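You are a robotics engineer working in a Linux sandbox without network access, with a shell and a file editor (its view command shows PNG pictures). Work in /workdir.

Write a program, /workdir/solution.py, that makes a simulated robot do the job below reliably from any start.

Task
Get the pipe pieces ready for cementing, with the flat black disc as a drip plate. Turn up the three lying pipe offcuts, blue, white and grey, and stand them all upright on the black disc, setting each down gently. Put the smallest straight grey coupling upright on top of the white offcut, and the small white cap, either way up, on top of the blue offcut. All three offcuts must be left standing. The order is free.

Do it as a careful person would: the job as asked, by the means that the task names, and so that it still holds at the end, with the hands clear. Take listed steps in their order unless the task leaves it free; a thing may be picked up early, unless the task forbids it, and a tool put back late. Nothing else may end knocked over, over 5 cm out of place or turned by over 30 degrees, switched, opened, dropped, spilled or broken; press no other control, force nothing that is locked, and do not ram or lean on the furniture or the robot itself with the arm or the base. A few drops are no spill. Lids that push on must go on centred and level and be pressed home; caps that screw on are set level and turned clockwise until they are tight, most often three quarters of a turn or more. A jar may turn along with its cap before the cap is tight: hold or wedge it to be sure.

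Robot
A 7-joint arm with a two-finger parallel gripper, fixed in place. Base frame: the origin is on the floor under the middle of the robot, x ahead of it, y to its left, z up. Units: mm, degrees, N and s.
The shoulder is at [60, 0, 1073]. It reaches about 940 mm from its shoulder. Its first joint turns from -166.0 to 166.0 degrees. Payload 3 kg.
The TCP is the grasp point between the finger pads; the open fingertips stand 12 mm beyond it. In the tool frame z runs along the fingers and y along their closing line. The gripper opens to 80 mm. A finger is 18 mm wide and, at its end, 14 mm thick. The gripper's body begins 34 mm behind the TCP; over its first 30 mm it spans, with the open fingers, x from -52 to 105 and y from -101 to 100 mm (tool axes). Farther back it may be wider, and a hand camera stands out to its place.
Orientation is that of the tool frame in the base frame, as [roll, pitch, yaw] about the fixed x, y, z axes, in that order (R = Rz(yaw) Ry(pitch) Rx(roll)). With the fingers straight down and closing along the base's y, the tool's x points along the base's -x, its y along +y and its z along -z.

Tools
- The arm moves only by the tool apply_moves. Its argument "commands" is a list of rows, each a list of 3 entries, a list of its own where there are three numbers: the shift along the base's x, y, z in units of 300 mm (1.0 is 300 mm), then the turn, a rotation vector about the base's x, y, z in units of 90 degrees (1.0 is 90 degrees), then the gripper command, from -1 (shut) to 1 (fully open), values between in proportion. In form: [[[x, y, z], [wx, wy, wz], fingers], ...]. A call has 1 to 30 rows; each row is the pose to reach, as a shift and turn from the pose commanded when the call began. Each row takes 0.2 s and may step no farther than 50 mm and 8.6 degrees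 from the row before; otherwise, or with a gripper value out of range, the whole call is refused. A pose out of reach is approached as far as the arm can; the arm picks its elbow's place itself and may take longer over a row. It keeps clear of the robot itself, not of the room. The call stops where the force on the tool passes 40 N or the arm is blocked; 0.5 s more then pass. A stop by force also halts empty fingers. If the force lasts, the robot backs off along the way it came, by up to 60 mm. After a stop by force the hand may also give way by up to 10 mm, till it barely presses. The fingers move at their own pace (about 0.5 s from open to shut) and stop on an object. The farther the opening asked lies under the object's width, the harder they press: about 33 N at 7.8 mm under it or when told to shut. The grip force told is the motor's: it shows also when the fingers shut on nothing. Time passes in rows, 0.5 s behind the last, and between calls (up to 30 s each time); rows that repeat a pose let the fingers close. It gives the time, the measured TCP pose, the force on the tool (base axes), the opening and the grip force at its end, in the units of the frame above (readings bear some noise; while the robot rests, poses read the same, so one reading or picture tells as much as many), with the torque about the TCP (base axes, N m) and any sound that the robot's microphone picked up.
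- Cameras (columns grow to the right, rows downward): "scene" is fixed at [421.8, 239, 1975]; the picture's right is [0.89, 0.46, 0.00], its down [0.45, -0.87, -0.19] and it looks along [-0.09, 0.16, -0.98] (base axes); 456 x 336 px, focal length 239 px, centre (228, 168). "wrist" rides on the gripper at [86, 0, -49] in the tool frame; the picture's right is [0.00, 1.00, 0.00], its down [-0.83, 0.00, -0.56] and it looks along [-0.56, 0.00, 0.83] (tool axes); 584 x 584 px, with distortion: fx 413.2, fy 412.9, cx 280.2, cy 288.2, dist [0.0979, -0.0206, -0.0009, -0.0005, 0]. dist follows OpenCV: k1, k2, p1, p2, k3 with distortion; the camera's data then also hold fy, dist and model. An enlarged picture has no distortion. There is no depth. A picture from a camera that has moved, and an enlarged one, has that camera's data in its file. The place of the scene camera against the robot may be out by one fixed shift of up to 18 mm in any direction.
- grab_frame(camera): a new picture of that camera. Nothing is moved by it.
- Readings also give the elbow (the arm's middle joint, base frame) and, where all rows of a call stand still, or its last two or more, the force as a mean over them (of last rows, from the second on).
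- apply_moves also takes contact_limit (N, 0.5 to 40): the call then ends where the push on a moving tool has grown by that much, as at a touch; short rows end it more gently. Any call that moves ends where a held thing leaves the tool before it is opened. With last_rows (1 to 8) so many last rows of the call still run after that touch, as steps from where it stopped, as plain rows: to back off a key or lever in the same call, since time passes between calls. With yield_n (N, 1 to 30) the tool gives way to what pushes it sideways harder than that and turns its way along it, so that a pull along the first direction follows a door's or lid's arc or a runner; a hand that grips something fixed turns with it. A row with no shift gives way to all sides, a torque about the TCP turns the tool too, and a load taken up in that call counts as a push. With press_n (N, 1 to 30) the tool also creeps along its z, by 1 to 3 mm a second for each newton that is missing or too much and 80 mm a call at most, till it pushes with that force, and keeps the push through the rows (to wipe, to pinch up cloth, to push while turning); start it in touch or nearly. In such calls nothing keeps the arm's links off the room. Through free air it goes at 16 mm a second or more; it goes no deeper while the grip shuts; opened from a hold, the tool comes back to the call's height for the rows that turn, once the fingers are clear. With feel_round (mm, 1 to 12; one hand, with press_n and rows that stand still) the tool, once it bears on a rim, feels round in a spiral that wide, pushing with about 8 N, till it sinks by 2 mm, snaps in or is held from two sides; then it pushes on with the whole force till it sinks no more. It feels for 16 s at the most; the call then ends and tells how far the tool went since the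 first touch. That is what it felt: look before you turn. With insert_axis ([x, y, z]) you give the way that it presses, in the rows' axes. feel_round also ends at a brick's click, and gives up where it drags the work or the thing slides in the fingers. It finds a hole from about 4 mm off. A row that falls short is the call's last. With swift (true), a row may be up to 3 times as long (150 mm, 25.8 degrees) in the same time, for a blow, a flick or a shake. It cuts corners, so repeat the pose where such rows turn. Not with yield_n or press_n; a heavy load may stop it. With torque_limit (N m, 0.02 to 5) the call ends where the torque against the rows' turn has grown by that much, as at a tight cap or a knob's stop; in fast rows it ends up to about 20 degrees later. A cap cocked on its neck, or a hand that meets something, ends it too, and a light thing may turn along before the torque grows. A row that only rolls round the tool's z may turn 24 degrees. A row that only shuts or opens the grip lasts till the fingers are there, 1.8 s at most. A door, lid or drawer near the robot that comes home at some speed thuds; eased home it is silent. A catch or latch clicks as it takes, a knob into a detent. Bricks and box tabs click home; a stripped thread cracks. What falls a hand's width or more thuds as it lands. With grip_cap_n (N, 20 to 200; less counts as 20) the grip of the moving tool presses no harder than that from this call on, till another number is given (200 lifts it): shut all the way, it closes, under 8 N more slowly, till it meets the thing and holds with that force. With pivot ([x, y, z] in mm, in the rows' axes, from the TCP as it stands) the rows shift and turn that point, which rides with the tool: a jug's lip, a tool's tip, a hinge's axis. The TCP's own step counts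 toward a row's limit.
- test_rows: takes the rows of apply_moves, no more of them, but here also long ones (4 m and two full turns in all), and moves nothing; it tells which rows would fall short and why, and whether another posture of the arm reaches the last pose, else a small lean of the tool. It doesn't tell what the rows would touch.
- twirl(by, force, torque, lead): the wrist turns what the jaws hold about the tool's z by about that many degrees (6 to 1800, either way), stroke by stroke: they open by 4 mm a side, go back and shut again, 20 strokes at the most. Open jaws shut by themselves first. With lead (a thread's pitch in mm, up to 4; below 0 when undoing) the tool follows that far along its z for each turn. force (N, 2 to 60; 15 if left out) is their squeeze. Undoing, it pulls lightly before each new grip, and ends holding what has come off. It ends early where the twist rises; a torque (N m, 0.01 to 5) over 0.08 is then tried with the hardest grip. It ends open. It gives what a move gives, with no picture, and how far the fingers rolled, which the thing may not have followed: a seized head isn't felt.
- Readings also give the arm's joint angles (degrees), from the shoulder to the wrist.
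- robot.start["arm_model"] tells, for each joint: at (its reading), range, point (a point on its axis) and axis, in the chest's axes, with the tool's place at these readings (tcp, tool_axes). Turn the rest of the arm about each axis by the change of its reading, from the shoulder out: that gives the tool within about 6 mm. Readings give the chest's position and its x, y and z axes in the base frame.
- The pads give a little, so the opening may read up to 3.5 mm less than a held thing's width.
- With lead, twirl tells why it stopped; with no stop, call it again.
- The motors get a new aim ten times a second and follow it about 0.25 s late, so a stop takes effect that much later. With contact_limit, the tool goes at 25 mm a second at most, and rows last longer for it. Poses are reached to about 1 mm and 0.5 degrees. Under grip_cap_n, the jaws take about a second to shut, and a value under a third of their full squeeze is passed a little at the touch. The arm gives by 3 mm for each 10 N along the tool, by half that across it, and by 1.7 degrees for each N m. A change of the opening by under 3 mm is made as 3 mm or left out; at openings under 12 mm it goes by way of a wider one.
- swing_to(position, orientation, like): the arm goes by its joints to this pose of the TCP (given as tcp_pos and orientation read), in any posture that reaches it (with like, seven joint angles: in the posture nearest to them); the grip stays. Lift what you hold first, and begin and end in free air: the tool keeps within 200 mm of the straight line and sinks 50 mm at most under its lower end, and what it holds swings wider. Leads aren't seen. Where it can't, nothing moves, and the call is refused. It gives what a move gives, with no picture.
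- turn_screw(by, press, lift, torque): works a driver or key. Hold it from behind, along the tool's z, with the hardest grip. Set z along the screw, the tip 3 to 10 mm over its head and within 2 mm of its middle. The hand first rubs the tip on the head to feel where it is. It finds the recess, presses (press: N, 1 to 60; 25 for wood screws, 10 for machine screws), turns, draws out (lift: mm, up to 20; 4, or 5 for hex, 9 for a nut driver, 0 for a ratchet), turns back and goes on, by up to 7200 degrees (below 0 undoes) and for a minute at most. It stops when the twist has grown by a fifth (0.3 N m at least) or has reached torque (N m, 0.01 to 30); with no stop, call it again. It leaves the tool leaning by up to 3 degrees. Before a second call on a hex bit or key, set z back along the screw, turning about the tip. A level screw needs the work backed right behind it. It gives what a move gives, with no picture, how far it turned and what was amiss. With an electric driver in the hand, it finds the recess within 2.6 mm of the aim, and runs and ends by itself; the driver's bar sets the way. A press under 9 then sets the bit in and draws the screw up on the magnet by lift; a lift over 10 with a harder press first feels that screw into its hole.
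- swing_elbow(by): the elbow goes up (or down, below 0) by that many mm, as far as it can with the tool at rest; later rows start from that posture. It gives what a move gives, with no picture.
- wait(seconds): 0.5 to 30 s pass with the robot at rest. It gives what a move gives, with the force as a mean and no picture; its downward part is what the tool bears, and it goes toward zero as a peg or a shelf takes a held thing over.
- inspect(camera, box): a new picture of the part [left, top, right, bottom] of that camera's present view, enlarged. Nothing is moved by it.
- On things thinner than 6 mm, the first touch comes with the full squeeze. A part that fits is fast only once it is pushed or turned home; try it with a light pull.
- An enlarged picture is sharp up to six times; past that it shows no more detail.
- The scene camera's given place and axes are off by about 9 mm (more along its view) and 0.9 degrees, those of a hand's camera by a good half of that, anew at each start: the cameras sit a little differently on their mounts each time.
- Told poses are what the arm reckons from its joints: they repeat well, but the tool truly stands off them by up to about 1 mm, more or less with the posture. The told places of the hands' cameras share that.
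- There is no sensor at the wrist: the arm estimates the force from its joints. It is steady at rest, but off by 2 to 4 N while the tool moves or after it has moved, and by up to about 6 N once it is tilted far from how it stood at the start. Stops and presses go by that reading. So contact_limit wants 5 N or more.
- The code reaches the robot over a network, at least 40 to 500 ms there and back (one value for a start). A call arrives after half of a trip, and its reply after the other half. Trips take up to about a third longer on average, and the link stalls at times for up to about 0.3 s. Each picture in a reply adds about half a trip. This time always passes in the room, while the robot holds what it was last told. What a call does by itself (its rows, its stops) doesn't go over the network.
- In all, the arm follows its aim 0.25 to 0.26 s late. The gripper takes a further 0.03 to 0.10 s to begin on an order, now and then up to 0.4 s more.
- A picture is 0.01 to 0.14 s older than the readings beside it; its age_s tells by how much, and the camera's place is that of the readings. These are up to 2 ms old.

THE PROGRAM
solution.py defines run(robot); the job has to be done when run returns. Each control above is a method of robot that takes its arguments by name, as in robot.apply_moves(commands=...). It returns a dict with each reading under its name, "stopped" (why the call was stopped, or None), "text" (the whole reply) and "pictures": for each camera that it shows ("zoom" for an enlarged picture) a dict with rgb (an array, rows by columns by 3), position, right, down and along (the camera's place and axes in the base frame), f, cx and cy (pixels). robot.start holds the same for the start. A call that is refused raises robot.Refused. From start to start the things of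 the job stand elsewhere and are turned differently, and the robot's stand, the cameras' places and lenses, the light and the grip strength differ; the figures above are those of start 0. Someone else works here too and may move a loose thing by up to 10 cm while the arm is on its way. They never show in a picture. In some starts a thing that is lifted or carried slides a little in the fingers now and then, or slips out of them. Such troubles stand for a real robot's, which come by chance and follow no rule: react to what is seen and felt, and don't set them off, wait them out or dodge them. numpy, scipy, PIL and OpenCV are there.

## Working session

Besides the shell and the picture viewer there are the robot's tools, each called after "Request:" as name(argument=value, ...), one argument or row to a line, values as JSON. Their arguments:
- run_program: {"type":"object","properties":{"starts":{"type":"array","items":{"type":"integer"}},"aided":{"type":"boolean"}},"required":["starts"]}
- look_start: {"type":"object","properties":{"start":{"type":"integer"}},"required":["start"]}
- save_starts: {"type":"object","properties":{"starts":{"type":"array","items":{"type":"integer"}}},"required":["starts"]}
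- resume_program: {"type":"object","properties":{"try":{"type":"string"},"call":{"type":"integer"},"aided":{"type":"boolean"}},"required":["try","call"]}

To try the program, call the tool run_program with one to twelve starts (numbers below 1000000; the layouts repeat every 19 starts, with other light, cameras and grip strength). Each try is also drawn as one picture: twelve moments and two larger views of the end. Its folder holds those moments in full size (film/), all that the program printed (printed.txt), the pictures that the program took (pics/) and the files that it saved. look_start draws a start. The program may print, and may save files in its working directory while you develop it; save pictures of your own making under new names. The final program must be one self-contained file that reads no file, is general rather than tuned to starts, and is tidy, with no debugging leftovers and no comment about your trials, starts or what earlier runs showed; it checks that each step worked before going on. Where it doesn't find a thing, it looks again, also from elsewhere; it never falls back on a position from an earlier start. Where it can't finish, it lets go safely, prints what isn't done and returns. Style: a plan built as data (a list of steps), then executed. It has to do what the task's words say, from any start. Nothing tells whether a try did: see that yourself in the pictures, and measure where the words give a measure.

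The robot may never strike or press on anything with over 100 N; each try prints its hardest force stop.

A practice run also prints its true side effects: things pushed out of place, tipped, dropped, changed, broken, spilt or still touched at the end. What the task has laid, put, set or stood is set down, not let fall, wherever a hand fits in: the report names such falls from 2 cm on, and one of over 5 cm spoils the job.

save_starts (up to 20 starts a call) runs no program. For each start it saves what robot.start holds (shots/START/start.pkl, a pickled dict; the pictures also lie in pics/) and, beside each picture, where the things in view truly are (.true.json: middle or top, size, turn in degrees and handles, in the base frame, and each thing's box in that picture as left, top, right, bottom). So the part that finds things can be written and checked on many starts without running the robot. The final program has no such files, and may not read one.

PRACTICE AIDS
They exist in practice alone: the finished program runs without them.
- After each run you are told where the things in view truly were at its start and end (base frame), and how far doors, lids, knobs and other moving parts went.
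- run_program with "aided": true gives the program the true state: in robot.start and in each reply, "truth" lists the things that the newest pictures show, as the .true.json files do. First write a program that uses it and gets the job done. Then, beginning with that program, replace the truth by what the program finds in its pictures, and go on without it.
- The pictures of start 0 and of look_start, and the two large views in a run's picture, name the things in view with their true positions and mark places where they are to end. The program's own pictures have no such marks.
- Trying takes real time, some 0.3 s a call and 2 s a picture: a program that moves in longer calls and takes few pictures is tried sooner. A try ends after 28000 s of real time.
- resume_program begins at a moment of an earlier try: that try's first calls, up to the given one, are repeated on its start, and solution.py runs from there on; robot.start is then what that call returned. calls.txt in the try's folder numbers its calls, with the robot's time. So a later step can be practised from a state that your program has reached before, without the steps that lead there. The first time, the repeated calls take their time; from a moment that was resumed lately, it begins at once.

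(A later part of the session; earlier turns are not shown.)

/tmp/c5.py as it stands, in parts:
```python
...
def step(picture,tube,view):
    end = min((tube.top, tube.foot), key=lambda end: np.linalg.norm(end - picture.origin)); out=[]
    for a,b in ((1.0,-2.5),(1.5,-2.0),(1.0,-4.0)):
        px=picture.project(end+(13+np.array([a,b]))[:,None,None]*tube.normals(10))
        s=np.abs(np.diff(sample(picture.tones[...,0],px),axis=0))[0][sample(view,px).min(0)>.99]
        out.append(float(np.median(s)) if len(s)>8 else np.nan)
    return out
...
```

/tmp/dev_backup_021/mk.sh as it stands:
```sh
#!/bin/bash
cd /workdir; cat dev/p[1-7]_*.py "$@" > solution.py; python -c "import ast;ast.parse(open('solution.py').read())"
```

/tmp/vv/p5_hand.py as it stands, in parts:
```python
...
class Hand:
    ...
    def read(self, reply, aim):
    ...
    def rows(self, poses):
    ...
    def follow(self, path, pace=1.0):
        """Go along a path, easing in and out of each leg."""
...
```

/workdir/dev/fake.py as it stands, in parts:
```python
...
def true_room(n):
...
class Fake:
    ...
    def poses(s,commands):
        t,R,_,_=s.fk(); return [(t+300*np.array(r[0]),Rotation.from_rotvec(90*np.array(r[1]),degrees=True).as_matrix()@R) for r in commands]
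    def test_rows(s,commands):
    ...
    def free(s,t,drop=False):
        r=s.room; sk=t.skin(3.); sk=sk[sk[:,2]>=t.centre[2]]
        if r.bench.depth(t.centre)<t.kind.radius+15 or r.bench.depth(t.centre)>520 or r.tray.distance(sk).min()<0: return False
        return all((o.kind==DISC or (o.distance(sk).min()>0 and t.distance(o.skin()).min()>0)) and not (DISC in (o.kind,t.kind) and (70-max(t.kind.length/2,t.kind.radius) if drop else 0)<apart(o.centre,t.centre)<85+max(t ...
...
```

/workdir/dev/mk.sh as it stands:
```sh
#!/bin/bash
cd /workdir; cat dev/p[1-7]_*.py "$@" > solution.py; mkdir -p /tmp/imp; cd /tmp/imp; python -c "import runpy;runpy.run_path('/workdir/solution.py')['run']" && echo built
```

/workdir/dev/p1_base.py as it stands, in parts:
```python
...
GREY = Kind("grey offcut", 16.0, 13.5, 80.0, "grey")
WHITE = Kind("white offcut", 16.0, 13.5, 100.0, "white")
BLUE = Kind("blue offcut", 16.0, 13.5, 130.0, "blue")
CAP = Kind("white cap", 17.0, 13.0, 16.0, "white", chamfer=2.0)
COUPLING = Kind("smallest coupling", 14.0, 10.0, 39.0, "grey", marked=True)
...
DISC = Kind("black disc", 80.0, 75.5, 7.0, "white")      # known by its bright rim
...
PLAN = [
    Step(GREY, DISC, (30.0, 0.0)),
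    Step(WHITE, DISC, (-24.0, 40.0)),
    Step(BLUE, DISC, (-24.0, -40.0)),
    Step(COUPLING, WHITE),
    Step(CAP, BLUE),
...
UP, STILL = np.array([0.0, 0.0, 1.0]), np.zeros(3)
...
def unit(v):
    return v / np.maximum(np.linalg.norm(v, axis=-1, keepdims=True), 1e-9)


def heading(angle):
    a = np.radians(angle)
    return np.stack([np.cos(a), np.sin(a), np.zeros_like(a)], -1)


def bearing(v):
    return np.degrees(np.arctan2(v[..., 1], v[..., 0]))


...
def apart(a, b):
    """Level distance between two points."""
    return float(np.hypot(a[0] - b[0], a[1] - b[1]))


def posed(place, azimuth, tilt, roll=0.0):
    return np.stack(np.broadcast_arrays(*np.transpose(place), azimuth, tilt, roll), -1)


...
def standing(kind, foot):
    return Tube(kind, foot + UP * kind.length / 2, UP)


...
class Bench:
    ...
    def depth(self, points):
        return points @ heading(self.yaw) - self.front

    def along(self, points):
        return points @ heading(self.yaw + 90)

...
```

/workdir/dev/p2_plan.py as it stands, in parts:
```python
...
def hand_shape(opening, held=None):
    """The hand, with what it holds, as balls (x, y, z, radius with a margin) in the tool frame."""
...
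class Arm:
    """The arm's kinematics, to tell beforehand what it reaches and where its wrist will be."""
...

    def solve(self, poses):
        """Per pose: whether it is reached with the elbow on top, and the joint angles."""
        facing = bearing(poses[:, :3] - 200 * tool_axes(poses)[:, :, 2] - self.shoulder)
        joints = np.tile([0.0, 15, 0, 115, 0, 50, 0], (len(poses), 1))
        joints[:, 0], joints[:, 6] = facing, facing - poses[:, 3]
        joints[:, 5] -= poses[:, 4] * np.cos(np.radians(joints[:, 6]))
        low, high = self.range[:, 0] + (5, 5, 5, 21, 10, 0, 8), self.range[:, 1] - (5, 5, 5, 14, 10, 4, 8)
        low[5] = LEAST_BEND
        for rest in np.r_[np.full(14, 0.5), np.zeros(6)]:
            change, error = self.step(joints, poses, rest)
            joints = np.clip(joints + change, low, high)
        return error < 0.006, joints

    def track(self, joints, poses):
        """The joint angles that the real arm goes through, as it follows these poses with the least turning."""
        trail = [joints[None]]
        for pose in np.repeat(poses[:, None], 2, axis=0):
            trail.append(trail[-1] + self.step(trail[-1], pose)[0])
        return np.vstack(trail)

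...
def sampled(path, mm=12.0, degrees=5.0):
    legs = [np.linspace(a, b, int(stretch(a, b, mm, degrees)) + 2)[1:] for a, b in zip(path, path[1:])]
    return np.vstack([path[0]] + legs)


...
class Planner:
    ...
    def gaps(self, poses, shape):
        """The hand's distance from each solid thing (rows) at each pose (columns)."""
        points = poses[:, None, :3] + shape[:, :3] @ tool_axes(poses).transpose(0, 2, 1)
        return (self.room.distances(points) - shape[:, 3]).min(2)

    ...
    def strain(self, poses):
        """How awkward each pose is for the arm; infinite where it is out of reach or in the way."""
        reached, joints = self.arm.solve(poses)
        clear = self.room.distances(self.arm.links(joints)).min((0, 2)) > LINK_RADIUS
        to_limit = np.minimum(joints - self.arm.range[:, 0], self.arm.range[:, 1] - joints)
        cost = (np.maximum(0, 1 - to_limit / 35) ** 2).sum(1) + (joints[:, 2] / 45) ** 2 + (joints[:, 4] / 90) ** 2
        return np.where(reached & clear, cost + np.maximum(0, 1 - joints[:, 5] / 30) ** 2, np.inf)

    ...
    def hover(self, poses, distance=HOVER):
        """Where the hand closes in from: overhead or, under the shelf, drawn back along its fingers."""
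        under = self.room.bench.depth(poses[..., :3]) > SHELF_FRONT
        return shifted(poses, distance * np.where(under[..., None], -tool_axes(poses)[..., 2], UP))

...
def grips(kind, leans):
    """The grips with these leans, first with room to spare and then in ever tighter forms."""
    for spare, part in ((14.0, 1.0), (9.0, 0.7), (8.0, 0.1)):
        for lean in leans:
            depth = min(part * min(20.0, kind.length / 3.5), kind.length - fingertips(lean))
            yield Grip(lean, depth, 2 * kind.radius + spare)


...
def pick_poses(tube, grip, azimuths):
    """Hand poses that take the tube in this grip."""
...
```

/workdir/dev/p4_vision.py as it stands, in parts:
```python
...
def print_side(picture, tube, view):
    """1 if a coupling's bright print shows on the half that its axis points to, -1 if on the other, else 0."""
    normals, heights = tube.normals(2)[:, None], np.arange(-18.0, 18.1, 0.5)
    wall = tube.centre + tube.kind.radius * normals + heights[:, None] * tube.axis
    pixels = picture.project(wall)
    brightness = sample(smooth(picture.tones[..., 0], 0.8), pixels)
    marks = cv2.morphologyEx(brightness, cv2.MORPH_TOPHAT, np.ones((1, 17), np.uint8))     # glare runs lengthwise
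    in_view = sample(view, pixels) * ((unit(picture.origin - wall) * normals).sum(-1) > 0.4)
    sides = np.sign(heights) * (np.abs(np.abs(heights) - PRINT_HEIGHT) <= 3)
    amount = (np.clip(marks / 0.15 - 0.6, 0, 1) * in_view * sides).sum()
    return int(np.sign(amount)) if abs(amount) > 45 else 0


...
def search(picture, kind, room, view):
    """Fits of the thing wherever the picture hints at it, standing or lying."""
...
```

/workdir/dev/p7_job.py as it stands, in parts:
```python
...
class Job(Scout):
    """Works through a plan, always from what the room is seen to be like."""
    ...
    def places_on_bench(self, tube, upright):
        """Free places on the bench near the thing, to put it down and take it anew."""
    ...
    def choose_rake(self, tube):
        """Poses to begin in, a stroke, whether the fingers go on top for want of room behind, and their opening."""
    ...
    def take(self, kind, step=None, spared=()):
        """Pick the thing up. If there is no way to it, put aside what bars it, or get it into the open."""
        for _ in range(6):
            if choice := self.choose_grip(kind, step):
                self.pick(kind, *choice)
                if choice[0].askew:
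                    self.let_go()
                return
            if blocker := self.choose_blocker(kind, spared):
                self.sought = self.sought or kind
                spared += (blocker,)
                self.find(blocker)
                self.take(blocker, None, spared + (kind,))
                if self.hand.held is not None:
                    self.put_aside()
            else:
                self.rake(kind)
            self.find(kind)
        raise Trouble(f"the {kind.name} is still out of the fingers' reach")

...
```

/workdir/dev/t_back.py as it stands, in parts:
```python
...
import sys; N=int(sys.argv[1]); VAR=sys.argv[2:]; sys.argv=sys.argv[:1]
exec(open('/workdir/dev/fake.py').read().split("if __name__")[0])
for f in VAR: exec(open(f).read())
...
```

```bash
cd /workdir; cat dev/fake.py
```

```text
"""Offline stand-in: tracked kinematics, ideal vision, my own random moves and drops. python dev/fake.py first count [-v]"""
import pickle,glob,time,sys,json,io,contextlib,os,traceback
os.environ['OMP_NUM_THREADS']='1'; os.environ['OPENBLAS_NUM_THREADS']='1'
SRC=os.environ.get('SRC','/workdir/dev')
for f in sorted(glob.glob(SRC+'/p[1-7]_*.py')): exec(open(f).read())
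cv2.setNumThreads(1)
NAMES={(32,100):WHITE,(32,80):GREY,(32,130):BLUE,(34,16):CAP,(28,39):COUPLING,(33,46):MIDDLE_COUPLING,(40,56):LARGE_COUPLING,(150,6):DISC}
V='-v' in sys.argv
_L=pickle.load(open('/workdir/runs/033_start395/log.pkl','rb'))[12]['room']
def true_room(n):
    T={}
    for t in json.load(open(f'/workdir/shots/{n}/pics/000_scene.true.json'))['things']:
        k='size' in t and NAMES.get((int(t['size'][0]),int(t['size'][2])))
        if k: T[k]=t
    yaw=T[WHITE]['yaw']+90; w=np.r_[T[WHITE]['centre'][:2],860.]
    room=Room(Bench(yaw,w@heading(yaw)-124)); room.tray=Tray(w+110*heading(yaw)+330*heading(yaw+90),yaw+3)
    def loc(u,v,z): return room.tray.centre+u*heading(yaw+3)+v*heading(yaw+93)+z*UP
    room.tubes={MIDDLE_COUPLING:standing(MIDDLE_COUPLING,loc(-91,125,4)),LARGE_COUPLING:standing(LARGE_COUPLING,loc(-26,60,4)),COUPLING:replace(standing(COUPLING,loc(-32,133,4)),way=1)}
    for k in (WHITE,GREY,BLUE): room.tubes[k]=Tube(k,np.array(T[k]['centre']),heading(yaw+90 if False else T[k]['yaw']+90))
    for k in (CAP,DISC): room.tubes[k]=standing(k,np.r_[T[k]['centre'][:2],860.])
    for k,(u,v) in zip(ELBOW_ARMS,((55,-85),(70,15),(-40,-60))):
        room.elbows+=[Tube(k,loc(u,v,4+k.radius)+(k.length/2-k.radius)*heading(yaw+a),heading(yaw+a)) for a in (0,90)]
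    return room
class Refused(Exception): pass
class Fake:
    Refused=Refused
    def __init__(s,seed):
        s.rng=np.random.default_rng(seed); n=seed%19
        m=[k for k in list(range(19))+list(range(100,140)) if k%19==n]; m=m[s.rng.integers(len(m))]
        s.start=pickle.load(open(f'/workdir/shots/{m}/start.pkl','rb')); s.room=true_room(n); s.arm=Arm(s.start)
        s.q=np.array(s.start['joint angles'],float); s.width=80.; s.held=None; s.calls=0; s.ev=[]; s.tests=0; s.minj6=99; s.hits=set()
        s.movee=s.rng.choice([COUPLING,COUPLING,CAP,BLUE,WHITE,GREY,DISC]) if s.rng.random()<0.7 else None
        s.slip=0.02*(s.rng.random()<0.5); s.label=s.rng.uniform(0,360); s.swings=0
    def fk(s,q=None):
        t,R,p,a=s.arm.forward((s.q if q is None else q)[None]); return t[0],R[0],p[0],a[0]
    def step(s,q,pos,R,pull=None):
        tcp,tool,points,axes=s.fk(q); e=np.r_[(pos-tcp)/600,Rotation.from_matrix(R@tool.T).as_rotvec()]
        J=np.c_[np.cross(axes,tcp-points)/600,axes].T; free=np.ones(7); lo,hi=s.arm.range.T
        for _ in range(2):
            Jf=J*free; P=Jf.T@np.linalg.inv(Jf@Jf.T+2e-4*np.eye(6)); dq=P@e
            if pull is not None: dq=dq+pull-P@(J@pull)
            n=q+np.degrees(dq); out=(n<lo)|(n>hi)
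            if not out.any(): break
            free[out]=0
        d=np.degrees(dq); return np.clip(q+d/max(1,np.abs(d).max()/15),lo,hi),np.abs(e).max()
    def reach(s,q,pos,R):
        for i in range(14):
            q,e=s.step(q,pos,R)
            if e<0.008 and i: return q,True
        return q,False
    def reply(s,stopped=None):
        t,R,_,_=s.fk(); s.calls+=1
        if V: print('    ',t.round(),s.job.hand.pose[3:].round() if hasattr(s,'job') else '',s.q.round().astype(int),round(s.width),stopped or '')
        return {'tcp_pos':t,'orientation':Rotation.from_matrix(R).as_euler('xyz',degrees=True),'grip_width':s.width,'joint angles':s.q.copy(),'stopped':stopped}
    def poses(s,commands):
        t,R,_,_=s.fk(); return [(t+300*np.array(r[0]),Rotation.from_rotvec(90*np.array(r[1]),degrees=True).as_matrix()@R) for r in commands]
    def test_rows(s,commands):
        s.tests+=1; q=s.q.copy(); p0,R0=s.fk()[:2]
        for p,R in s.poses(commands):
            w=Rotation.from_matrix(R@R0.T).as_rotvec(); n=int(max(np.linalg.norm(p-p0)/50,np.linalg.norm(w)/.15))+1
            for a in np.arange(1,n+1)/n:
                q,ok=s.reach(q,p0+a*(p-p0),Rotation.from_rotvec(a*w).as_matrix()@R0)
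                if not ok: return {'would fall short':1}
            p0,R0=p,R
        return {}
    def lowest(s,tube): return tube.skin()[:,2].min()+(1-FLAT)*tube.kind.radius*(not tube.upright)
    def support(s,tube):
        z=float(s.room.ground(tube.centre))
        return max([z]+[o.top[2] for k,o in s.room.tubes.items() if k!=DISC and o.upright and apart(o.top,tube.foot)<8])
    def apply_moves(s,commands,contact_limit=None):
        opening=(commands[-1][2]+1)*40
        for p,R in s.poses(commands):
            s.q,ok=s.reach(s.q,p,R); s.minj6=min(s.minj6,s.q[5])
            t,R,pts,ax=s.fk()
            if not ok: break
            links=np.array([pts[5],pts[5]+60*ax[5],pts[5]-60*ax[5],pts[5]-110*ax[4],pts[5]-220*ax[4],pts[3]])
            if s.room.distances(links).min()<50: s.hits.add('link')
            if not contact_limit:
                sh=hand_shape(s.width); d=s.room.distances(t+sh[:,:3]@R.T)
                if d.min()<-2: s.hits.add('hand')
            if contact_limit and s.held:
                h=s.held.in_base(t,R)
                if s.lowest(h)<s.support(h): return s.reply('touch')
            if contact_limit and not s.held and opening==80 and getattr(s,'raking',None):
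                if (t+FINGER[:,:3]@R.T)[:,2].min()<0: pass
            if s.held and not contact_limit and s.slip and s.rng.random()<s.slip/4: s.drop(); return s.reply('lost')
            if s.movee in s.room.tubes and not s.held and np.linalg.norm(s.room.tubes[s.movee].centre-t)<130 and s.calls>20 and not contact_limit and hasattr(s,'surveyed'): s.move()
        t,R,_,_=s.fk()
        if opening<1 and not s.held:
            s.width=0.
            for k,tube in s.room.tubes.items():
                if k!=DISC and tube.distance(t)<3:
                    s.held=tube.in_tool(t,R); s.width=2*k.radius; del s.room.tubes[k]; break
        elif opening>=1:
            s.width=opening
            if s.held:
                h=s.held.in_base(t,R); s.held=None; z=s.support(h)
                if s.lowest(h)-z>20: s.hits.add('fall')
                s.room.tubes[h.kind]=replace(standing(h.kind,np.r_[h.centre[:2],z]),way=int(h.way*np.sign(h.axis[2]))) if h.upright else replace(h,centre=np.r_[h.centre[:2],z+FLAT*h.kind.radius],axis=heading(bearing(h.axis)))
        return s.reply()
    def free(s,t,drop=False):
        r=s.room; sk=t.skin(3.); sk=sk[sk[:,2]>=t.centre[2]]
        if r.bench.depth(t.centre)<t.kind.radius+15 or r.bench.depth(t.centre)>520 or r.tray.distance(sk).min()<0: return False
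        return all((o.kind==DISC or (o.distance(sk).min()>0 and t.distance(o.skin()).min()>0)) and not (DISC in (o.kind,t.kind) and (70-max(t.kind.length/2,t.kind.radius) if drop else 0)<apart(o.centre,t.centre)<85+max(t.kind.length,o.kind.length,34)/2) for o in list(r.tubes.values())+r.elbows if o.kind!=t.kind)
    def move(s):
        k,s.movee=s.movee,None; t=s.room.tubes[k]
        if any(s.room.stands_on(a,k) or s.room.stands_on(k,a) for a in s.room.tubes): return
        tcp,R,_,_=s.fk(); hand=tcp+hand_shape(s.width)[:,:3]@R.T
        for _ in range(30):
            n=replace(t,centre=t.centre+s.rng.uniform(40,100)*heading(s.rng.uniform(0,360)))
            if s.free(n) and s.room.tray.holds(n.centre)==s.room.tray.holds(t.centre) and n.distance(hand).min()>5:
                s.room.tubes[k]=n; s.ev.append('moved '+k.name); V and print('MOVED',k.name,n.centre.round()); return
    def drop(s):
        t,R,_,_=s.fk(); h=s.held.in_base(t,R); k=h.kind; low=h.upright and h.foot[2]<900
        for i in range(300):
            c=h.centre+s.rng.normal(size=3)*((4 if low else 25)+i); c[2]=s.room.ground(c)
            n=replace(standing(k,c),way=int(h.way*(1 if low else s.rng.choice((1,-1))))) if k==CAP or (k==COUPLING and (low or s.rng.random()<.4)) else Tube(k,c+FLAT*k.radius*UP,heading(s.rng.uniform(0,360)),abs(h.way))
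            if s.free(n,True) and n.distance(t+hand_shape(0.)[:,:3]@R.T).min()>0: break
        s.room.tubes[k]=n; s.held=None; s.width=0.; s.slip*=.5; s.ev.append('slip '+k.name); V and print('SLIP',k.name,n.centre.round(),n.axis.round(1))
    def swing_elbow(s,by):
        p,R,_,_=s.fk()
        for _ in range(40):
            tcp,_,pts,ax=s.fk(); J=np.c_[np.cross(ax,tcp-pts)/600,ax].T; n=np.linalg.svd(J)[2][-1]
            g=np.cross(ax[:3],pts[3]-pts[:3])[:,2]@n[:3]
            if abs(g)<45: break
            q,ok=s.reach(np.clip(s.q+2*np.sign(g)*n,*s.arm.range.T),p,R)
            if not ok: break
            s.q=q
        return s.reply()
    def swing_to(s,position,orientation,like):
        if s.held: raise Refused('load')
        q,ok=s.reach(np.array(like),np.array(position),Rotation.from_euler('xyz',orientation,degrees=True).as_matrix())
        if not ok: raise Refused('no posture')
        s.q=q; s.swings+=1; V and print("SWING"); return s.reply()
    def wait(s,seconds): return s.reply()
    def grab_frame(s,camera):
        t,R,_,_=s.fk(); d=dict(s.start['pictures']['wrist']); d.update(right=R[:,1],along=R@CAMERA_LOOK,down=np.cross(R@CAMERA_LOOK,R[:,1])); s.ev_pics=getattr(s,'ev_pics',0)+1
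        return {'pictures':{'wrist':d}}
def share(picture,t,view):
    p,w=outline(t.kind,t.centre[None],t.axis[None],picture.origin); _,wt,seen=(np.ones(1),np.sqrt(np.linalg.norm(picture.project(p+.1*w)-picture.project(p),axis=-1)),sample(view,picture.project(p)))
    return float((wt*seen).sum()/(wt.sum()+1e-9))
def seen_as(t,guess=None):
    if t.upright: return replace(t,axis=UP,way=guess.way if guess is not None else 0)
    f=1 if guess is None or guess.axis@t.axis>0 else -1
    return replace(t,axis=f*t.axis,way=guess.way if guess is not None else 0)
def refit(picture,tube,reach,view):
    t=F.room.tubes.get(tube.kind)
    if t is not None and np.abs(t.centre-tube.centre).max()<reach+3 and abs(t.axis@tube.axis)>.97: return Fit(seen_as(t,tube),.8,.8,share(picture,t,view))
    return Fit(tube,.1,.1,share(picture,tube,view))
def candidates(pictures,kinds,room,hiding=()):
    out=[]
    for p in pictures:
        for k in kinds:
            t=F.room.tubes.get(k)
            if t is not None and np.linalg.norm(t.centre-p.origin)<650:
                view=p.view_past(hiding)
                for wall in F.room.tray.walls_between(p.origin,t.centre): p.cover(view,wall)
                out.append(Fit(seen_as(t),.8,.8,share(p,t,view)))
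    return [f for f in out if f.good]
has_its_colour=lambda *a:True
find_bench=lambda *a:F.room.bench
find_tray=lambda *a:F.room.tray
find_elbows=lambda *a:list(F.room.elbows)
fit_tube=lambda p,t,*a:Fit(t,.8,.8,1.)
solve_mount=lambda s,h:(np.zeros(6),F.room.tubes[CAP].centre,0.)
fit_load=lambda p,h:Fit(h,.8,.8,1.)
def print_side(picture,tube,view):
    t=F.room.tubes[COUPLING]; n=t.normals(1)[int(F.label)]
    return int(t.way*np.sign(t.axis@tube.axis)) if unit(picture.origin-t.centre)@n>.45 else 0
Picture.tones=property(lambda s:np.zeros((584,584,2),np.float32))
_rake=Job.rake
def rake(s,kind):
    t=s.room.tubes[kind]; _,stroke,top,_=s.choose_rake(t); F.ev.append('rake'); _rake(s,kind)
    F.room.tubes[kind]=replace(F.room.tubes[kind],centre=F.room.tubes[kind].centre+(stroke-3*unit(stroke))*(.3 if top else 1))
Job.rake=rake
def _tag(name):
    inner=getattr(Job,name)
    def f(s,*a,**k):
        print('>',name,*[getattr(x,'name',None) or x.thing.name for x in a if isinstance(x,(Kind,Step))]); r=inner(s,*a,**k)
        if name=='choose_grip': print('  GRIP',r and (r[0],r[1][0].round()))
        return r
    setattr(Job,name,f)
if V:
    for _n in ('survey','find','choose_grip','read_way_up','rake','pick','set_down','put_aside','recover'): _tag(_n)
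_sv=Job.survey
def sv(s): _sv(s); F.surveyed=1
Job.survey=sv
_init=Job.__init__
def keep(s,*a): _init(s,*a); F.job=s
Job.__init__=keep
def one(seed):
    global F
    F=Fake(seed); t0=time.process_time(); out=io.StringIO()
    with contextlib.redirect_stdout(sys.stdout if V else out): run(F)
    r=F.room; ok=all(r.stands_on(s.thing,s.base) for s in PLAN) and r.tubes[COUPLING].way==1
    tr=Counter(l.replace('Trying again: ','')[:60] for l in out.getvalue().splitlines() if 'no longer' not in l and 'has moved' not in l)
    print(seed,'OK  ' if ok else 'FAIL',f'calls {F.calls} tests {F.tests} swings {F.swings} minj6 {F.minj6:.0f} cpu {time.process_time()-t0:.0f}',sorted(F.hits),F.ev,dict(tr),flush=True)
if __name__=='__main__':
    a,n=int(sys.argv[1]),int(sys.argv[2])
    for seed in range(a,a+n): one(seed)
```

```bash
cd /workdir; cat dev/p5_hand.py
```

```text
# --------------------------------------------------------------------------- moving the hand

class Hand:
    """The robot's hand: where it is, what it holds, and the calls that move it."""

    def __init__(self, robot):
        self.robot = robot
        self.opening = FULL_OPENING
        self.held = None                # in the tool frame
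        self.dropped = None             # in the base frame, as it left the fingers
        self.mount = np.zeros(6)
        joints = robot.start["joint angles"]
        self.pose = posed(STILL, joints[0] - joints[6], 0)
        self.read(robot.start, self.pose)

    def read(self, reply, aim):
        self.latest = None
        self.origin = np.array(reply["tcp_pos"], float)
        self.axes = Rotation.from_euler("xyz", reply["orientation"], degrees=True).as_matrix()
        self.width, self.joints = reply["grip_width"], np.array(reply["joint angles"])
        azimuth = nearest_turn(bearing(self.axes[:, 1]) - 90, (self.pose[3] + aim[3]) / 2)
        tilt = np.degrees(np.arctan2(-self.axes[2, 0], -self.axes[2, 2]))
        self.pose = posed(self.origin, azimuth, tilt, np.degrees(np.arcsin(self.axes[2, 1])))

    @property
    def shape(self):
        return hand_shape(self.opening if self.held is None else self.width, self.held)

    @property
    def load(self):
        """What is held, as a list of tubes in the base frame."""
        return [] if self.held is None else [self.held.in_base(self.origin, self.axes)]

    def rows(self, poses):
        turns = Rotation.from_matrix(tool_axes(poses) @ self.axes.T).as_rotvec(degrees=True)
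        for before, turn in zip(turns, turns[1:]):
            if np.linalg.norm(turn - before) > 180:         # past half a turn: keep going the same way
                turn -= 360 * unit(turn)
        fingers = 2 * self.opening / FULL_OPENING - 1
        return [[((pose[:3] - self.origin) / 300).tolist(), (turn / 90).tolist(), fingers]
                for pose, turn in zip(poses, turns)]

    def call(self, control, aim, **arguments):
        """Use a control; tells why it stopped, if it did, and notices a lost load."""
        try:
            reply = control(**arguments)
        except self.robot.Refused as refusal:
            raise Unreachable(f"the robot refused a move ({refusal})") from refusal
        self.read(reply, aim)
        if self.held is not None and self.width < 2 * self.held.kind.radius - 8:
            (self.dropped,), self.held = self.load, None
            raise Knock(f"the {self.dropped.kind.name} is no longer in the fingers")
        return reply["stopped"]

    def send(self, rows, aim, **limits):
        return self.call(self.robot.apply_moves, aim, commands=rows, **limits)

    def raise_elbow(self):
        """Undo the elbow's sideways drift, as the planned arm has it on top."""
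        if abs(self.joints[2]) > 30:
            self.call(self.robot.swing_elbow, self.pose, by=300)

    def change_posture(self, joints):
        """Swing the arm into the posture nearest to these joint angles; the hand ends where it is."""
        angles = Rotation.from_matrix(self.axes).as_euler("xyz", degrees=True)
        stopped = self.call(self.robot.swing_to, self.pose, position=self.origin.tolist(),
                            orientation=angles.tolist(), like=joints.tolist())
        if stopped:
            raise Knock(f"the arm was stopped ({stopped})")

    def can_follow(self, path):
        poses = sampled(path, 400.0, 40.0)[1:]
        return len(poses) > 30 or "would fall short" not in self.robot.test_rows(commands=self.rows(poses))

    def follow(self, path, pace=1.0):
        """Go along a path, easing in and out of each leg."""
        pace *= 1.0 if self.held is None else 0.7
        stops = sampled([self.pose, *path[1:]], 800 * pace, 100.0)
        for a, b in zip(stops, stops[1:]):
            steps = stretch(a, b, 36 * pace, 6.5 * pace)
            if steps < 0.02 and len(stops) > 2:
                continue
            count = int(steps) + 3
            speed = np.minimum(np.minimum(np.arange(count), np.arange(count)[::-1]) + 1, 3)
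            parts = np.cumsum(speed) / speed.sum()
            stopped = self.send(self.rows(a + np.outer(parts, b - a)), b)
            if stopped:
                raise Knock(f"the arm was stopped ({stopped})")
            if stretch(self.pose, b, 6.0, 3.0) > 1:
                raise Trouble("the arm fell short of a pose")
            if steps > 4:
                self.raise_elbow()

    def settle_at(self, pose):
        """A short, slow move, repeated till the pose is met closely."""
        for _ in range(2):
            if stretch(self.pose, pose, 1.0, 0.8) < 1:
                break
            self.follow([self.pose, pose], 0.5)
        if stretch(self.pose, pose, 2.5, 2.0) > 1:
            raise Trouble("the arm fell short of a pose")

    def feel_toward(self, pose, limit, step):
        """Go straight to the pose, but stop at a touch; tells whether there was one."""
        count = min(int(stretch(self.pose, pose, step, 1.0)) + 1, 30)
        poses = np.linspace(self.pose, pose, count + 1)[1:]
        return bool(self.send(self.rows(poses), pose, contact_limit=limit))

    def set_fingers(self, opening):
        if opening != self.opening:
            self.opening = opening
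            self.send([[[0, 0, 0], [0, 0, 0], 2 * opening / FULL_OPENING - 1]] * 2, self.pose)

    def picture(self):
        """What the hand camera shows; one picture serves until the next move."""
        if self.latest is None:
            self.call(self.robot.wait, self.pose, seconds=0.5)
            data = self.robot.grab_frame(camera="wrist")["pictures"]["wrist"]
            self.latest = Picture(data, (self.origin, self.axes, self.width))
        self.latest.correct(self.mount)
        return self.latest
```

```bash
cd /workdir; cat > dev/t_shift.py <<'E'
"""Coverage of take() for things shifted from their start: python dev/t_shift.py kind layouts(comma|all) count [variant.py..]"""
import sys; ARG=sys.argv[1:]; sys.argv=sys.argv[:1]
exec(open('/workdir/dev/fake.py').read().split("if __name__")[0])
for f in ARG[3:]: exec(open(f).read())
KIND={'cap':CAP,'white':WHITE,'grey':GREY,'blue':BLUE,'coupling':COUPLING}
def setup(n,kind):
    global F
    F=Fake(n); job=Job(F,PLAN); r=F.room; c=r.tubes[DISC].top; ah=bearing(c-job.planner.arm.shoulder)
    for s in PLAN[:[s.thing for s in PLAN].index(kind)]:
        r.tubes[s.thing]=replace(standing(s.thing,c+s.spot[0]*heading(ah)+s.spot[1]*heading(ah+90) if s.base==DISC else r.tubes[s.base].top),way=int(s.thing.marked))
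    return job,r
def case(n,kind,x,show=False):
    job,r=setup(n,kind); x=x(r.tubes[kind],r)
    keep=r.bench; r.bench=replace(keep,front=keep.front-12); ok=F.free(x); r.bench=keep
    if not ok: return None,x
    r.tubes[kind]=x; room=job.room; room.bench=replace(r.bench,doubt=10,low_from=r.bench.along(r.tray.centre)-208); room.tray=r.tray; room.tubes=dict(r.tubes); room.elbows=r.elbows
    pl=room.bench.along(np.array([room.tray.centre]+[u.centre for u in true_room(n%19).tubes.values()])); room.span=pl.min(),pl.max()
    log=[]
    def rk(k):
        ch=job.choose_rake(room.tubes[k]); stroke,top=ch[1:3]; log.append('T' if top else 'R'); show and print('  rake',ch[0][0].round(),stroke.round(),ch[2:])
        room.tubes[k]=replace(room.tubes[k],centre=room.tubes[k].centre+(stroke-3*unit(stroke))*(.5 if top else 1))
    def pk(k,g,p): log.append(('S' if g.askew else 'P') if k==kind else 'a'); job.took=room.tubes.pop(k); show and print('  pick',k.name,g,p[0].round())
    def aside(): t=job.took; room.tubes[t.kind]=replace(t,centre=job.places_on_bench(t,t.upright)[0][0])
    job.rake,job.pick,job.find,job.put_aside,job.let_go=rk,pk,lambda k:None,aside,aside
    global JOB; JOB=job
    for _ in range(2):
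        try: job.take(kind,next(s for s in PLAN if s.thing==kind)); return ''.join(log),x
        except Trouble as e:
            if 'still out' not in str(e): break
    return ''.join(log)+'#',x
if __name__=='__main__' and ARG[0] in KIND:
    kind=KIND[ARG[0]]; tot=Counter(); t0=time.process_time()
    for n in range(19) if ARG[1]=='all' else map(int,ARG[1].split(',')):
        rng=np.random.default_rng(n); res=Counter(); bad=[]
        for a in np.arange(0,360,360/int(ARG[2])):
            d=rng.uniform(50,100)
            log,x=case(n,kind,lambda t,r:replace(t,centre=t.centre+d*heading(r.bench.yaw+a)))
            if log is None: continue
            res[log]+=1
            if '#' in log: r=F.room; bad.append((round(float(r.bench.depth(x.centre))),round(float(r.bench.along(x.centre-r.tray.centre))),round(apart(x.centre,JOB.planner.arm.shoulder))))
        tot+=res
        if set(res)!={'P'}: print(n,dict(res),bad,flush=True)
    print(ARG[0],dict(tot),'cpu',round(time.process_time()-t0))
E
(python dev/t_shift.py cap all 16; python dev/t_shift.py blue all 12) > /tmp/a.txt 2>&1 & (python dev/t_shift.py white all 12; python dev/t_shift.py grey all 12) > /tmp/b.txt 2>&1; wait; cat /tmp/a.txt /tmp/b.txt
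```

```text
10 {'P': 11, '#': 1} [(51, -209, 348)]
12 {'#': 3, 'P': 3} [(129, -164, 458), (62, -147, 395), (39, -134, 375)]
cap {'P': 246, '#': 4} cpu 56
blue {'P': 198} cpu 45
0 {'P': 9, 'RP': 3} []
1 {'RP': 2, 'P': 7} []
2 {'P': 5, 'RP': 2, 'RRRRP': 1, 'RRRP': 1, 'R#': 1} [(49, -287, 381)]
3 {'P': 5, 'RP': 2, 'RRP': 2} []
4 {'P': 8, 'RP': 3, 'RRP': 1} []
5 {'P': 9, 'RP': 1, 'RRP': 2} []
6 {'P': 7, 'RP': 2, 'RRP': 2} []
7 {'P': 9, 'RP': 2, 'RRP': 1} []
8 {'P': 9, 'RP': 2, 'RRP': 1} []
9 {'P': 8, 'RP': 1, 'RRP': 3} []
10 {'P': 7, 'RP': 1} []
11 {'P': 7, 'RP': 4, 'RRP': 1} []
12 {'P': 7, 'RP': 4, 'RRRP': 1} []
13 {'P': 8, 'RP': 1, 'RRP': 2, 'R#': 1} [(40, -281, 389)]
14 {'P': 7, 'RP': 2, 'RRP': 1, 'RRRP': 1, 'R#': 1} [(57, -291, 371)]
15 {'P': 9, 'RP': 2, 'RRP': 1} []
16 {'P': 7, 'RP': 3, 'RRP': 1, 'TRP': 1} []
17 {'RP': 1, 'RRP': 2, 'P': 8} []
18 {'P': 7, 'RP': 1, 'RRTRP': 1, 'RTRP': 1, 'TTRP': 1, 'R#': 1} [(56, -291, 351)]
white {'P': 143, 'RP': 39, 'RRRRP': 1, 'RRRP': 3, 'R#': 4, 'RRP': 20, 'TRP': 1, 'RRTRP': 1, 'RTRP': 1, 'TTRP': 1} cpu 123
grey {'P': 195} cpu 40
```

```bash
cd /workdir; cat > /tmp/d1.py <<'E'
import sys; sys.argv=['x','none','all','1']+sys.argv[1:]
exec(open('/workdir/dev/t_shift.py').read())
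log,x=case(12,CAP,lambda t,r:standing(CAP,np.array([415.,89,860])),True); print(log)
job=JOB; pl=job.planner; room=job.room; print(room.bench,room.tray,pl.arm.shoulder); print(pl.arm.range.T)
AZ=np.arange(-120,240,15.)
print('     ',' '.join(f'{a:4.0f}' for a in AZ))
for lean in (-60,-45,-35,-25,-15,0,8,16,25,35,45,60):
    g=list(grips(CAP,(lean,)))[1]; P=pick_poses(x,g,AZ); gap=np.minimum(pl.gaps(P,hand_shape(g.opening))[1:].min(0),pl.gaps(pl.hover(P),hand_shape(g.opening))[1:].min(0))
    ok,q=pl.arm.solve(P); ok2,_=pl.arm.solve(pl.hover(P)); st=np.isfinite(pl.strain(P))
    print(f'{lean:5d}',' '.join(f"{max(min(a,99),-9):3.0f}{'+' if s and o2 else 'h' if s else 'L' if o else 'x'}" for a,o,o2,s in zip(gap,ok,ok2,st)))
for lean,az in ((-15,0),(-25,0),(-35,0),(25,180),(15,180),(0,180),(0,0)):
    P=pick_poses(x,list(grips(CAP,(lean,)))[1],np.array([float(az)])); print(lean,az,pl.arm.solve(P)[0],pl.arm.solve(P)[1].round())
E
python /tmp/d1.py
```

```text
#
Bench(yaw=0.0, front=np.float64(386.0), top=860.0, doubt=10, low_from=np.float64(12.000000000000028)) Tray(centre=array([620., 220., 860.]), yaw=3.0, doubt=0.0) [  59.9    0.  1073.1]
[[-164.  -99. -164.    6. -164.  -33. -209.]
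 [ 164.   99.  164.  174.  164.  179.  119.]]
      -120 -105  -90  -75  -60  -45  -30  -15    0   15   30   45   60   75   90  105  120  135  150  165  180  195  210  225
  -60  -9x  -9x  -9+  -9+  -9+  -9+  -9+  -9+  -9+  -9+  -9+  -9+  -9+  -9+  -9+  -9+  -9+  -7x   3x   3x   3x   3x   3x   2x
  -45  -9x  -9x  -9+  -9+  -9+  -9+  -9+  -9+  -9+  -9+  -9+  -9+  -9+  -9+  -9+  -9+  -9+  -9x   3x   3x   3x   3x   3x  -5x
  -35  -9x  -9x  -9+  -9+  -9+  -9+  -9+  -9+  -9+  -9+  -9+  -9+  -9+  -9+  -9+  -9+  -9h  -9x  -8x  -8x  -7h  -8x  -8x  -9x
  -25  -9x  -9x  -9x  -9+  -9+  -9+  -9+  -9+  -9+  -9+  -9+  -9+  -9+  -9+  -9+  -9+  -9x  -9x  -9x  -9x  -9x  -9x  -9x  -9x
  -15  -9x  -9x  -9x  -9x  -9+  -9+  -9+  -9+  -9+  -9+  -9+  -9+  -9+  -9+  -9+  -9x  -9x  -9x  -9x  -9x  -9x  -9x  -9x  -9x
    0  -9x  -9x  -9x  -9x  -9x  -9x  -9x  -9x  -3x  -5x  -9x  -9x  -9x  -9x  -9x  -9x  -9x  -9x  -9x  -9x  -9x  -9x  -9x  -9x
    8  -9x  -9x  -9x  -9x  -9x  -9x  -9x   1x   3x   2x  -8x  -9x  -9x  -9x  -9x  -9x  -9x  -9+  -9+  -9+  -9+  -9+  -9+  -9x
   16  -9x  -9x  -9x  -9x  -9x  -9x  -9x   3x   3x   3x  -3x  -9x  -9x  -9x  -9x  -9+  -9+  -9+  -9+  -9+  -9+  -9+  -9+  -9h
   25  -9x  -9x  -9x  -8x  -9x  -9x  -5x   3x   3x   3x   3x  -9x  -9x  -9x  -9x  -9+  -9+  -9+  -9+  -9+  -9+  -9+  -9+  -9+
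   35  -9x  -9x  -9x  -9x  -9x  -9x   2x   3x   3x   3x   3h  -9x  -9x  -9x  -9+  -9+  -9+  -9+  -9+  -9+  -9+  -9+  -9+  -9+
   45  -9x  -9x  -9x  -9x  -9x  -9x   3x   3x   3x   3x   3x  -5x  -9x  -9x  -9+  -9+  -9+  -9+  -9+  -9+  -9+  -9+  -9+  -9+
   60  -9x  -9x  -9x  -9x  -9x  -7x   3x   3x   3x   3x   3x   2x  -9x  -9h  -9+  -9+  -9+  -9+  -9+  -9+  -9+  -9+  -9+  -9+
-15 0 [ True] [[ 13.  -2.  -0. 152.   5.  44.   9.]]
-25 0 [ True] [[ 12.   3.   0. 145.   6.  57.   8.]]
-35 0 [ True] [[ 11.   9.   0. 138.   7.  68.   7.]]
25 180 [ True] [[  12.    3.    0.  145.    6.   57. -172.]]
15 180 [ True] [[  13.   -2.   -0.  152.    5.   44. -171.]]
0 180 [False] [[  14.   -7.    0.  160.   -0.   25. -166.]]
0 0 [False] [[ 14.  -7.   0. 160.  -0.  25.  14.]]
```

```bash
cd /workdir; grep -h "^     " runs/0[2-4]*/moves.txt | python -c "
import sys,re,numpy as np
Q=[list(map(int,m.group(1).split(','))) for l in sys.stdin for m in [re.search(r'\[(-?\d+(?:, -?\d+){6})\]',l)] if m]
Q=np.array(Q); print(len(Q),np.percentile(Q[:,3],[50,90,99,99.9,100]),np.percentile(Q[:,5],[0,.1,1,10]))"
cat > dev/probe_near.py <<'E'
# dev only: what does the arm reach close to its base?
def run(robot):
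    job=Job(robot,PLAN); hand=job.hand; arm=job.planner.arm
    def free(poses):
        j=np.tile([0.0,-10,0,150,0,25,0],(len(poses),1)); j[:,6]=-poses[:,3]
        for _ in range(60):
            c,e=arm.step(j,poses); j=j+c
        return j
    hand.follow([hand.pose,posed(np.array([450.,-100,1100]),0,0)])
    hand.follow([hand.pose,posed(np.array([450.,-100,1000]),0,-10)])
    for z in (872,940):
        for tilt in (0,8,16,25,35,45):
            row=[]
            for r in (300,320,340,360,380,400):
                p=posed(arm.shoulder*(1,1,0)+r*heading(-14.)+z*UP,-14,tilt); q=free(p[None])[0]
                t=robot.test_rows(commands=hand.rows(sampled([hand.pose,p],400.,40.)[1:]))
                row.append(f"{'X' if 'would fall short' in t else 'ok'} {q[3]:.0f}/{q[5]:.0f}")
                if 'would fall short' in t and r in (300,360) and tilt in (0,25): print('   ',t['text'][:260].replace('\n',' '))
            print(z,tilt,' | '.join(row))
E
dev/mk.sh dev/probe_near.py
```

```text
6933 [100. 129. 151. 159. 161.] [-33.   -32.    -8.68  22.  ]
built
```

Request:
run_program(
  starts=[506],
  aided=true,
)

```text
start 506: the program ran to its end; ended at 14 s after 74 calls; force stops 0; side effects: none; picture: runs/043_start506/film.png
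truly, at the start (base frame, mm): pipe offcut middle [510.0, -110.0, 875.0], turned -90.0 degrees; reactor disc middle [684.0, -300.0, 863.0], turned 41.0 degrees; pipe coupling middle [581.0, 351.0, 884.0], turned 179.0 degrees; pipe offcut middle [520.0, -280.0, 875.0], turned -90.0 degrees; pipe offcut middle [495.0, -450.0, 875.0], turned -90.0 degrees; end cap middle [425.0, 19.0, 868.0], turned 79.0 degrees; small parts bin middle [875.0, -100.0, 1230.0], turned -180.0 degrees
truly, at the end (base frame, mm): pipe offcut middle [510.0, -110.0, 875.0], turned -90.0 degrees; reactor disc middle [684.0, -300.0, 863.0], turned 41.0 degrees; pipe coupling middle [581.0, 351.0, 884.0], turned 179.0 degrees; pipe offcut middle [520.0, -280.0, 875.0], turned -90.0 degrees; pipe offcut middle [495.0, -450.0, 875.0], turned -90.0 degrees; end cap middle [425.0, 19.0, 868.0], turned 79.0 degrees; pipe elbow middle [686.0, 145.0, 883.0], turned -167.0 degrees; parts tray middle [620.0, 220.0, 915.0], turned -177.0 degrees; pipe coupling middle [591.0, 279.0, 892.0], turned -176.0 degrees; pipe elbow middle [688.0, 238.0, 880.0], turned 177.0 degrees
872 0 ok 174/23 | ok 171/23 | ok 167/23 | ok 164/24 | ok 160/24 | ok 156/25
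872 8 ok 179/12 | ok 175/11 | ok 172/12 | ok 168/12 | ok 165/13 | ok 161/13
872 16 X 183/-2 | ok 180/-2 | ok 176/-2 | ok 173/-1 | ok 169/-0 | ok 166/0
872 25 ok 186/-21 | ok 183/-20 | ok 180/-19 | ok 176/-18 | ok 173/-17 | ok 170/-16
872 35 ok 188/-46 | ok 185/-43 | ok 181/-41 | ok 178/-39 | ok 175/-37 | ok 172/-35
872 45 X 185/-74 | X 182/-70 | ok 180/-66 | ok 177/-62 | ok 175/-58 | ok 172/-55
940 0 ok 172/41 | ok 169/40 | ok 165/39 | ok 162/38 | ok 158/38 | ok 155/38
940 8 ok 177/32 | ok 174/30 | ok 171/29 | ok 167/28 | ok 164/27 | ok 160/27
940 16 X 183/22 | ok 179/20 | ok 176/18 | ok 172/17 | ok 169/16 | ok 165/16
    would fall short: row 1 (row 1: joint 4 at its end (1 is at the shoulder); short by 31.0 mm and 9.0 degrees; another posture of the arm reaches the last pose)
940 25 X 188/9 | X 184/6 | ok 181/4 | ok 177/2 | ok 174/1 | ok 170/1
940 35 X 192/-11 | X 188/-14 | ok 185/-16 | ok 181/-17 | ok 178/-17 | ok 174/-17
940 45 X 194/-41 | ok 190/-41 | ok 187/-40 | ok 183/-40 | ok 180/-39 | ok 177/-38
```

```bash
cd /workdir; dev/mk.sh; cat > /tmp/fold.py <<'E'
import inspect,textwrap
_s=open('/workdir/dev/p2_plan.py').read(); _s=_s[_s.index('    def solve('):_s.index('    def track(')].replace('(5, 5, 5, 14, 10, 4, 8)','(5, 5, 5, %s, 10, 4, 8)'%os.environ.get('FOLD','4'))
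exec(textwrap.dedent(_s)); Arm.solve=solve
E
(python dev/t_shift.py cap 10,12,2,13,14,18,7,15 48;  python dev/t_shift.py white 2,13,14,18 24) > /tmp/a.txt 2>&1 & (python dev/t_shift.py cap 10,12,2,13,14,18,7,15 48 /tmp/fold.py; python dev/t_shift.py white 2,13,14,18 24 /tmp/fold.py) > /tmp/b.txt 2>&1; wait; cat /tmp/a.txt; echo; cat /tmp/b.txt; python /tmp/d1.py /tmp/fold.py | head -20
```

```text
built
10 {'P': 31, 'RRP': 1, '#': 3, 'RTP': 1, 'TP': 1} [(148, -178, 449), (134, -180, 435), (57, -199, 356)]
12 {'#': 4, 'RTP': 1, 'P': 10, 'RP': 1} [(52, -153, 384), (49, -125, 387), (39, -146, 373), (31, -139, 366)]
cap {'P': 302, 'RRP': 1, '#': 7, 'RTP': 2, 'TP': 1, 'RP': 1} cpu 112
2 {'P': 9, 'RP': 5, 'RRP': 2, 'RRTRP': 1, 'RRRP': 1, 'R#': 1} [(56, -291, 389)]
13 {'P': 15, 'RP': 6, 'RRRP': 1, 'RRP': 1, '#': 1} [(36, -307, 391)]
14 {'P': 14, 'RP': 4, 'RRP': 2, 'RRRP': 1, 'RTRP': 1, 'TRP': 1, 'R#': 1} [(48, -286, 365)]
18 {'P': 13, 'RP': 6, 'RRTTRP': 1, 'RRP': 1, 'RTTRP': 1, 'RTRRP': 1, 'RTRP': 1} []
white {'P': 51, 'RP': 21, 'RRP': 6, 'RRTRP': 1, 'RRRP': 3, 'R#': 2, '#': 1, 'RTRP': 2, 'TRP': 1, 'RRTTRP': 1, 'RTTRP': 1, 'RTRRP': 1} cpu 66

10 {'P': 32, 'RRP': 1, '#': 2, 'RP': 2} [(148, -178, 449), (134, -180, 435)]
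12 {'RP': 3, 'P': 13} []
cap {'P': 306, 'RRP': 1, '#': 2, 'RP': 5} cpu 78
2 {'P': 13, 'RP': 5, 'RRP': 1} []
13 {'P': 17, 'RP': 6, 'RRRP': 1} []
14 {'P': 19, 'RP': 3, 'RRP': 2} []
18 {'P': 16, 'RP': 6, 'RRP': 2} []
white {'P': 65, 'RP': 20, 'RRP': 5, 'RRRP': 1} cpu 49
  pick white cap Grip(lean=-45, depth=np.float64(-1.3492424049174971), opening=48.0, askew=False) [415.  89. 877. 157. -45.   0.]
P
Bench(yaw=0.0, front=np.float64(386.0), top=860.0, doubt=10, low_from=np.float64(12.000000000000028)) Tray(centre=array([620., 220., 860.]), yaw=3.0, doubt=0.0) [  59.9    0.  1073.1]
[[-164.  -99. -164.    6. -164.  -33. -209.]
 [ 164.   99.  164.  174.  164.  179.  119.]]
      -120 -105  -90  -75  -60  -45  -30  -15    0   15   30   45   60   75   90  105  120  135  150  165  180  195  210  225
  -60  -9+  -9+  -9+  -9+  -9+  -9+  -9+  -9+  -9+  -9+  -9+  -9+  -9+  -9+  -9+  -9+  -9+  -7+  16+  27h  35x  30x  23x   2x
  -45  -9+  -9+  -9+  -9+  -9+  -9+  -9+  -9+  -9+  -9+  -9+  -9+  -9+  -9+  -9+  -9+  -9+  -9+   8+   8+  12+  10x   8x  -5x
  -35  -9+  -9+  -9+  -9+  -9+  -9+  -9+  -9+  -9+  -9+  -9+  -9+  -9+  -9+  -9+  -9+  -9+  -9+  -8+  -8+  -7h  -8x  -8x  -9x
  -25  -9+  -9+  -9+  -9+  -9+  -9+  -9+  -9+  -9+  -9+  -9+  -9+  -9+  -9+  -9+  -9+  -9+  -9+  -9+  -9h  -9x  -9x  -9x  -9x
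  -15  -9h  -9+  -9+  -9+  -9+  -9+  -9+  -9+  -9+  -9+  -9+  -9+  -9+  -9+  -9+  -9+  -9+  -9+  -9+  -9+  -9x  -9x  -9x  -9x
    0  -9x  -9x  -9+  -9+  -9+  -9+  -9+  -9+  -3+  -5+  -9+  -9+  -9+  -9+  -9+  -9+  -9+  -9+  -9+  -9+  -9+  -9+  -9+  -9x
    8  -9x  -9x  -9x  -9+  -9+  -9+  -9+   1+   4+   2+  -8+  -9+  -9+  -9+  -9+  -9+  -9+  -9+  -9+  -9+  -9+  -9+  -9+  -9x
   16  -9x  -9x  -9x  -9x  -9+  -9+  -9+   9x  11x  10x  -3x  -9+  -9+  -9+  -9+  -9+  -9+  -9+  -9+  -9+  -9+  -9+  -9+  -9h
   25  -9x  -9x  -9x  -8x  -9x  -9x  -5x  18h  21x  19x   4x  -9h  -9+  -9+  -9+  -9+  -9+  -9+  -9+  -9+  -9+  -9+  -9+  -9+
   35  -9x  -9x  -9x  -9x  -9x  -9x   2x  25x  32x  30x  11h  -9+  -9+  -9+  -9+  -9+  -9+  -9+  -9+  -9+  -9+  -9+  -9+  -9+
   45  -9x  -9x  -9x  -9x  -9x  -9x   8x  27x  35x  30x  17+  -5+  -9+  -9+  -9+  -9+  -9+  -9+  -9+  -9+  -9+  -9+  -9+  -9+
   60  -9x  -9x  -9x  -9x  -9x  -7x  16x  27x  35x  30x  23x   2h  -9+  -9+  -9+  -9+  -9+  -9+  -9+  -9+  -9+  -9+  -9+  -9+
-15 0 [ True] [[ 13.  -2.  -0. 152.   5.  44.   9.]]
-25 0 [ True] [[ 12.   3.   0. 145.   6.  57.   8.]]
```

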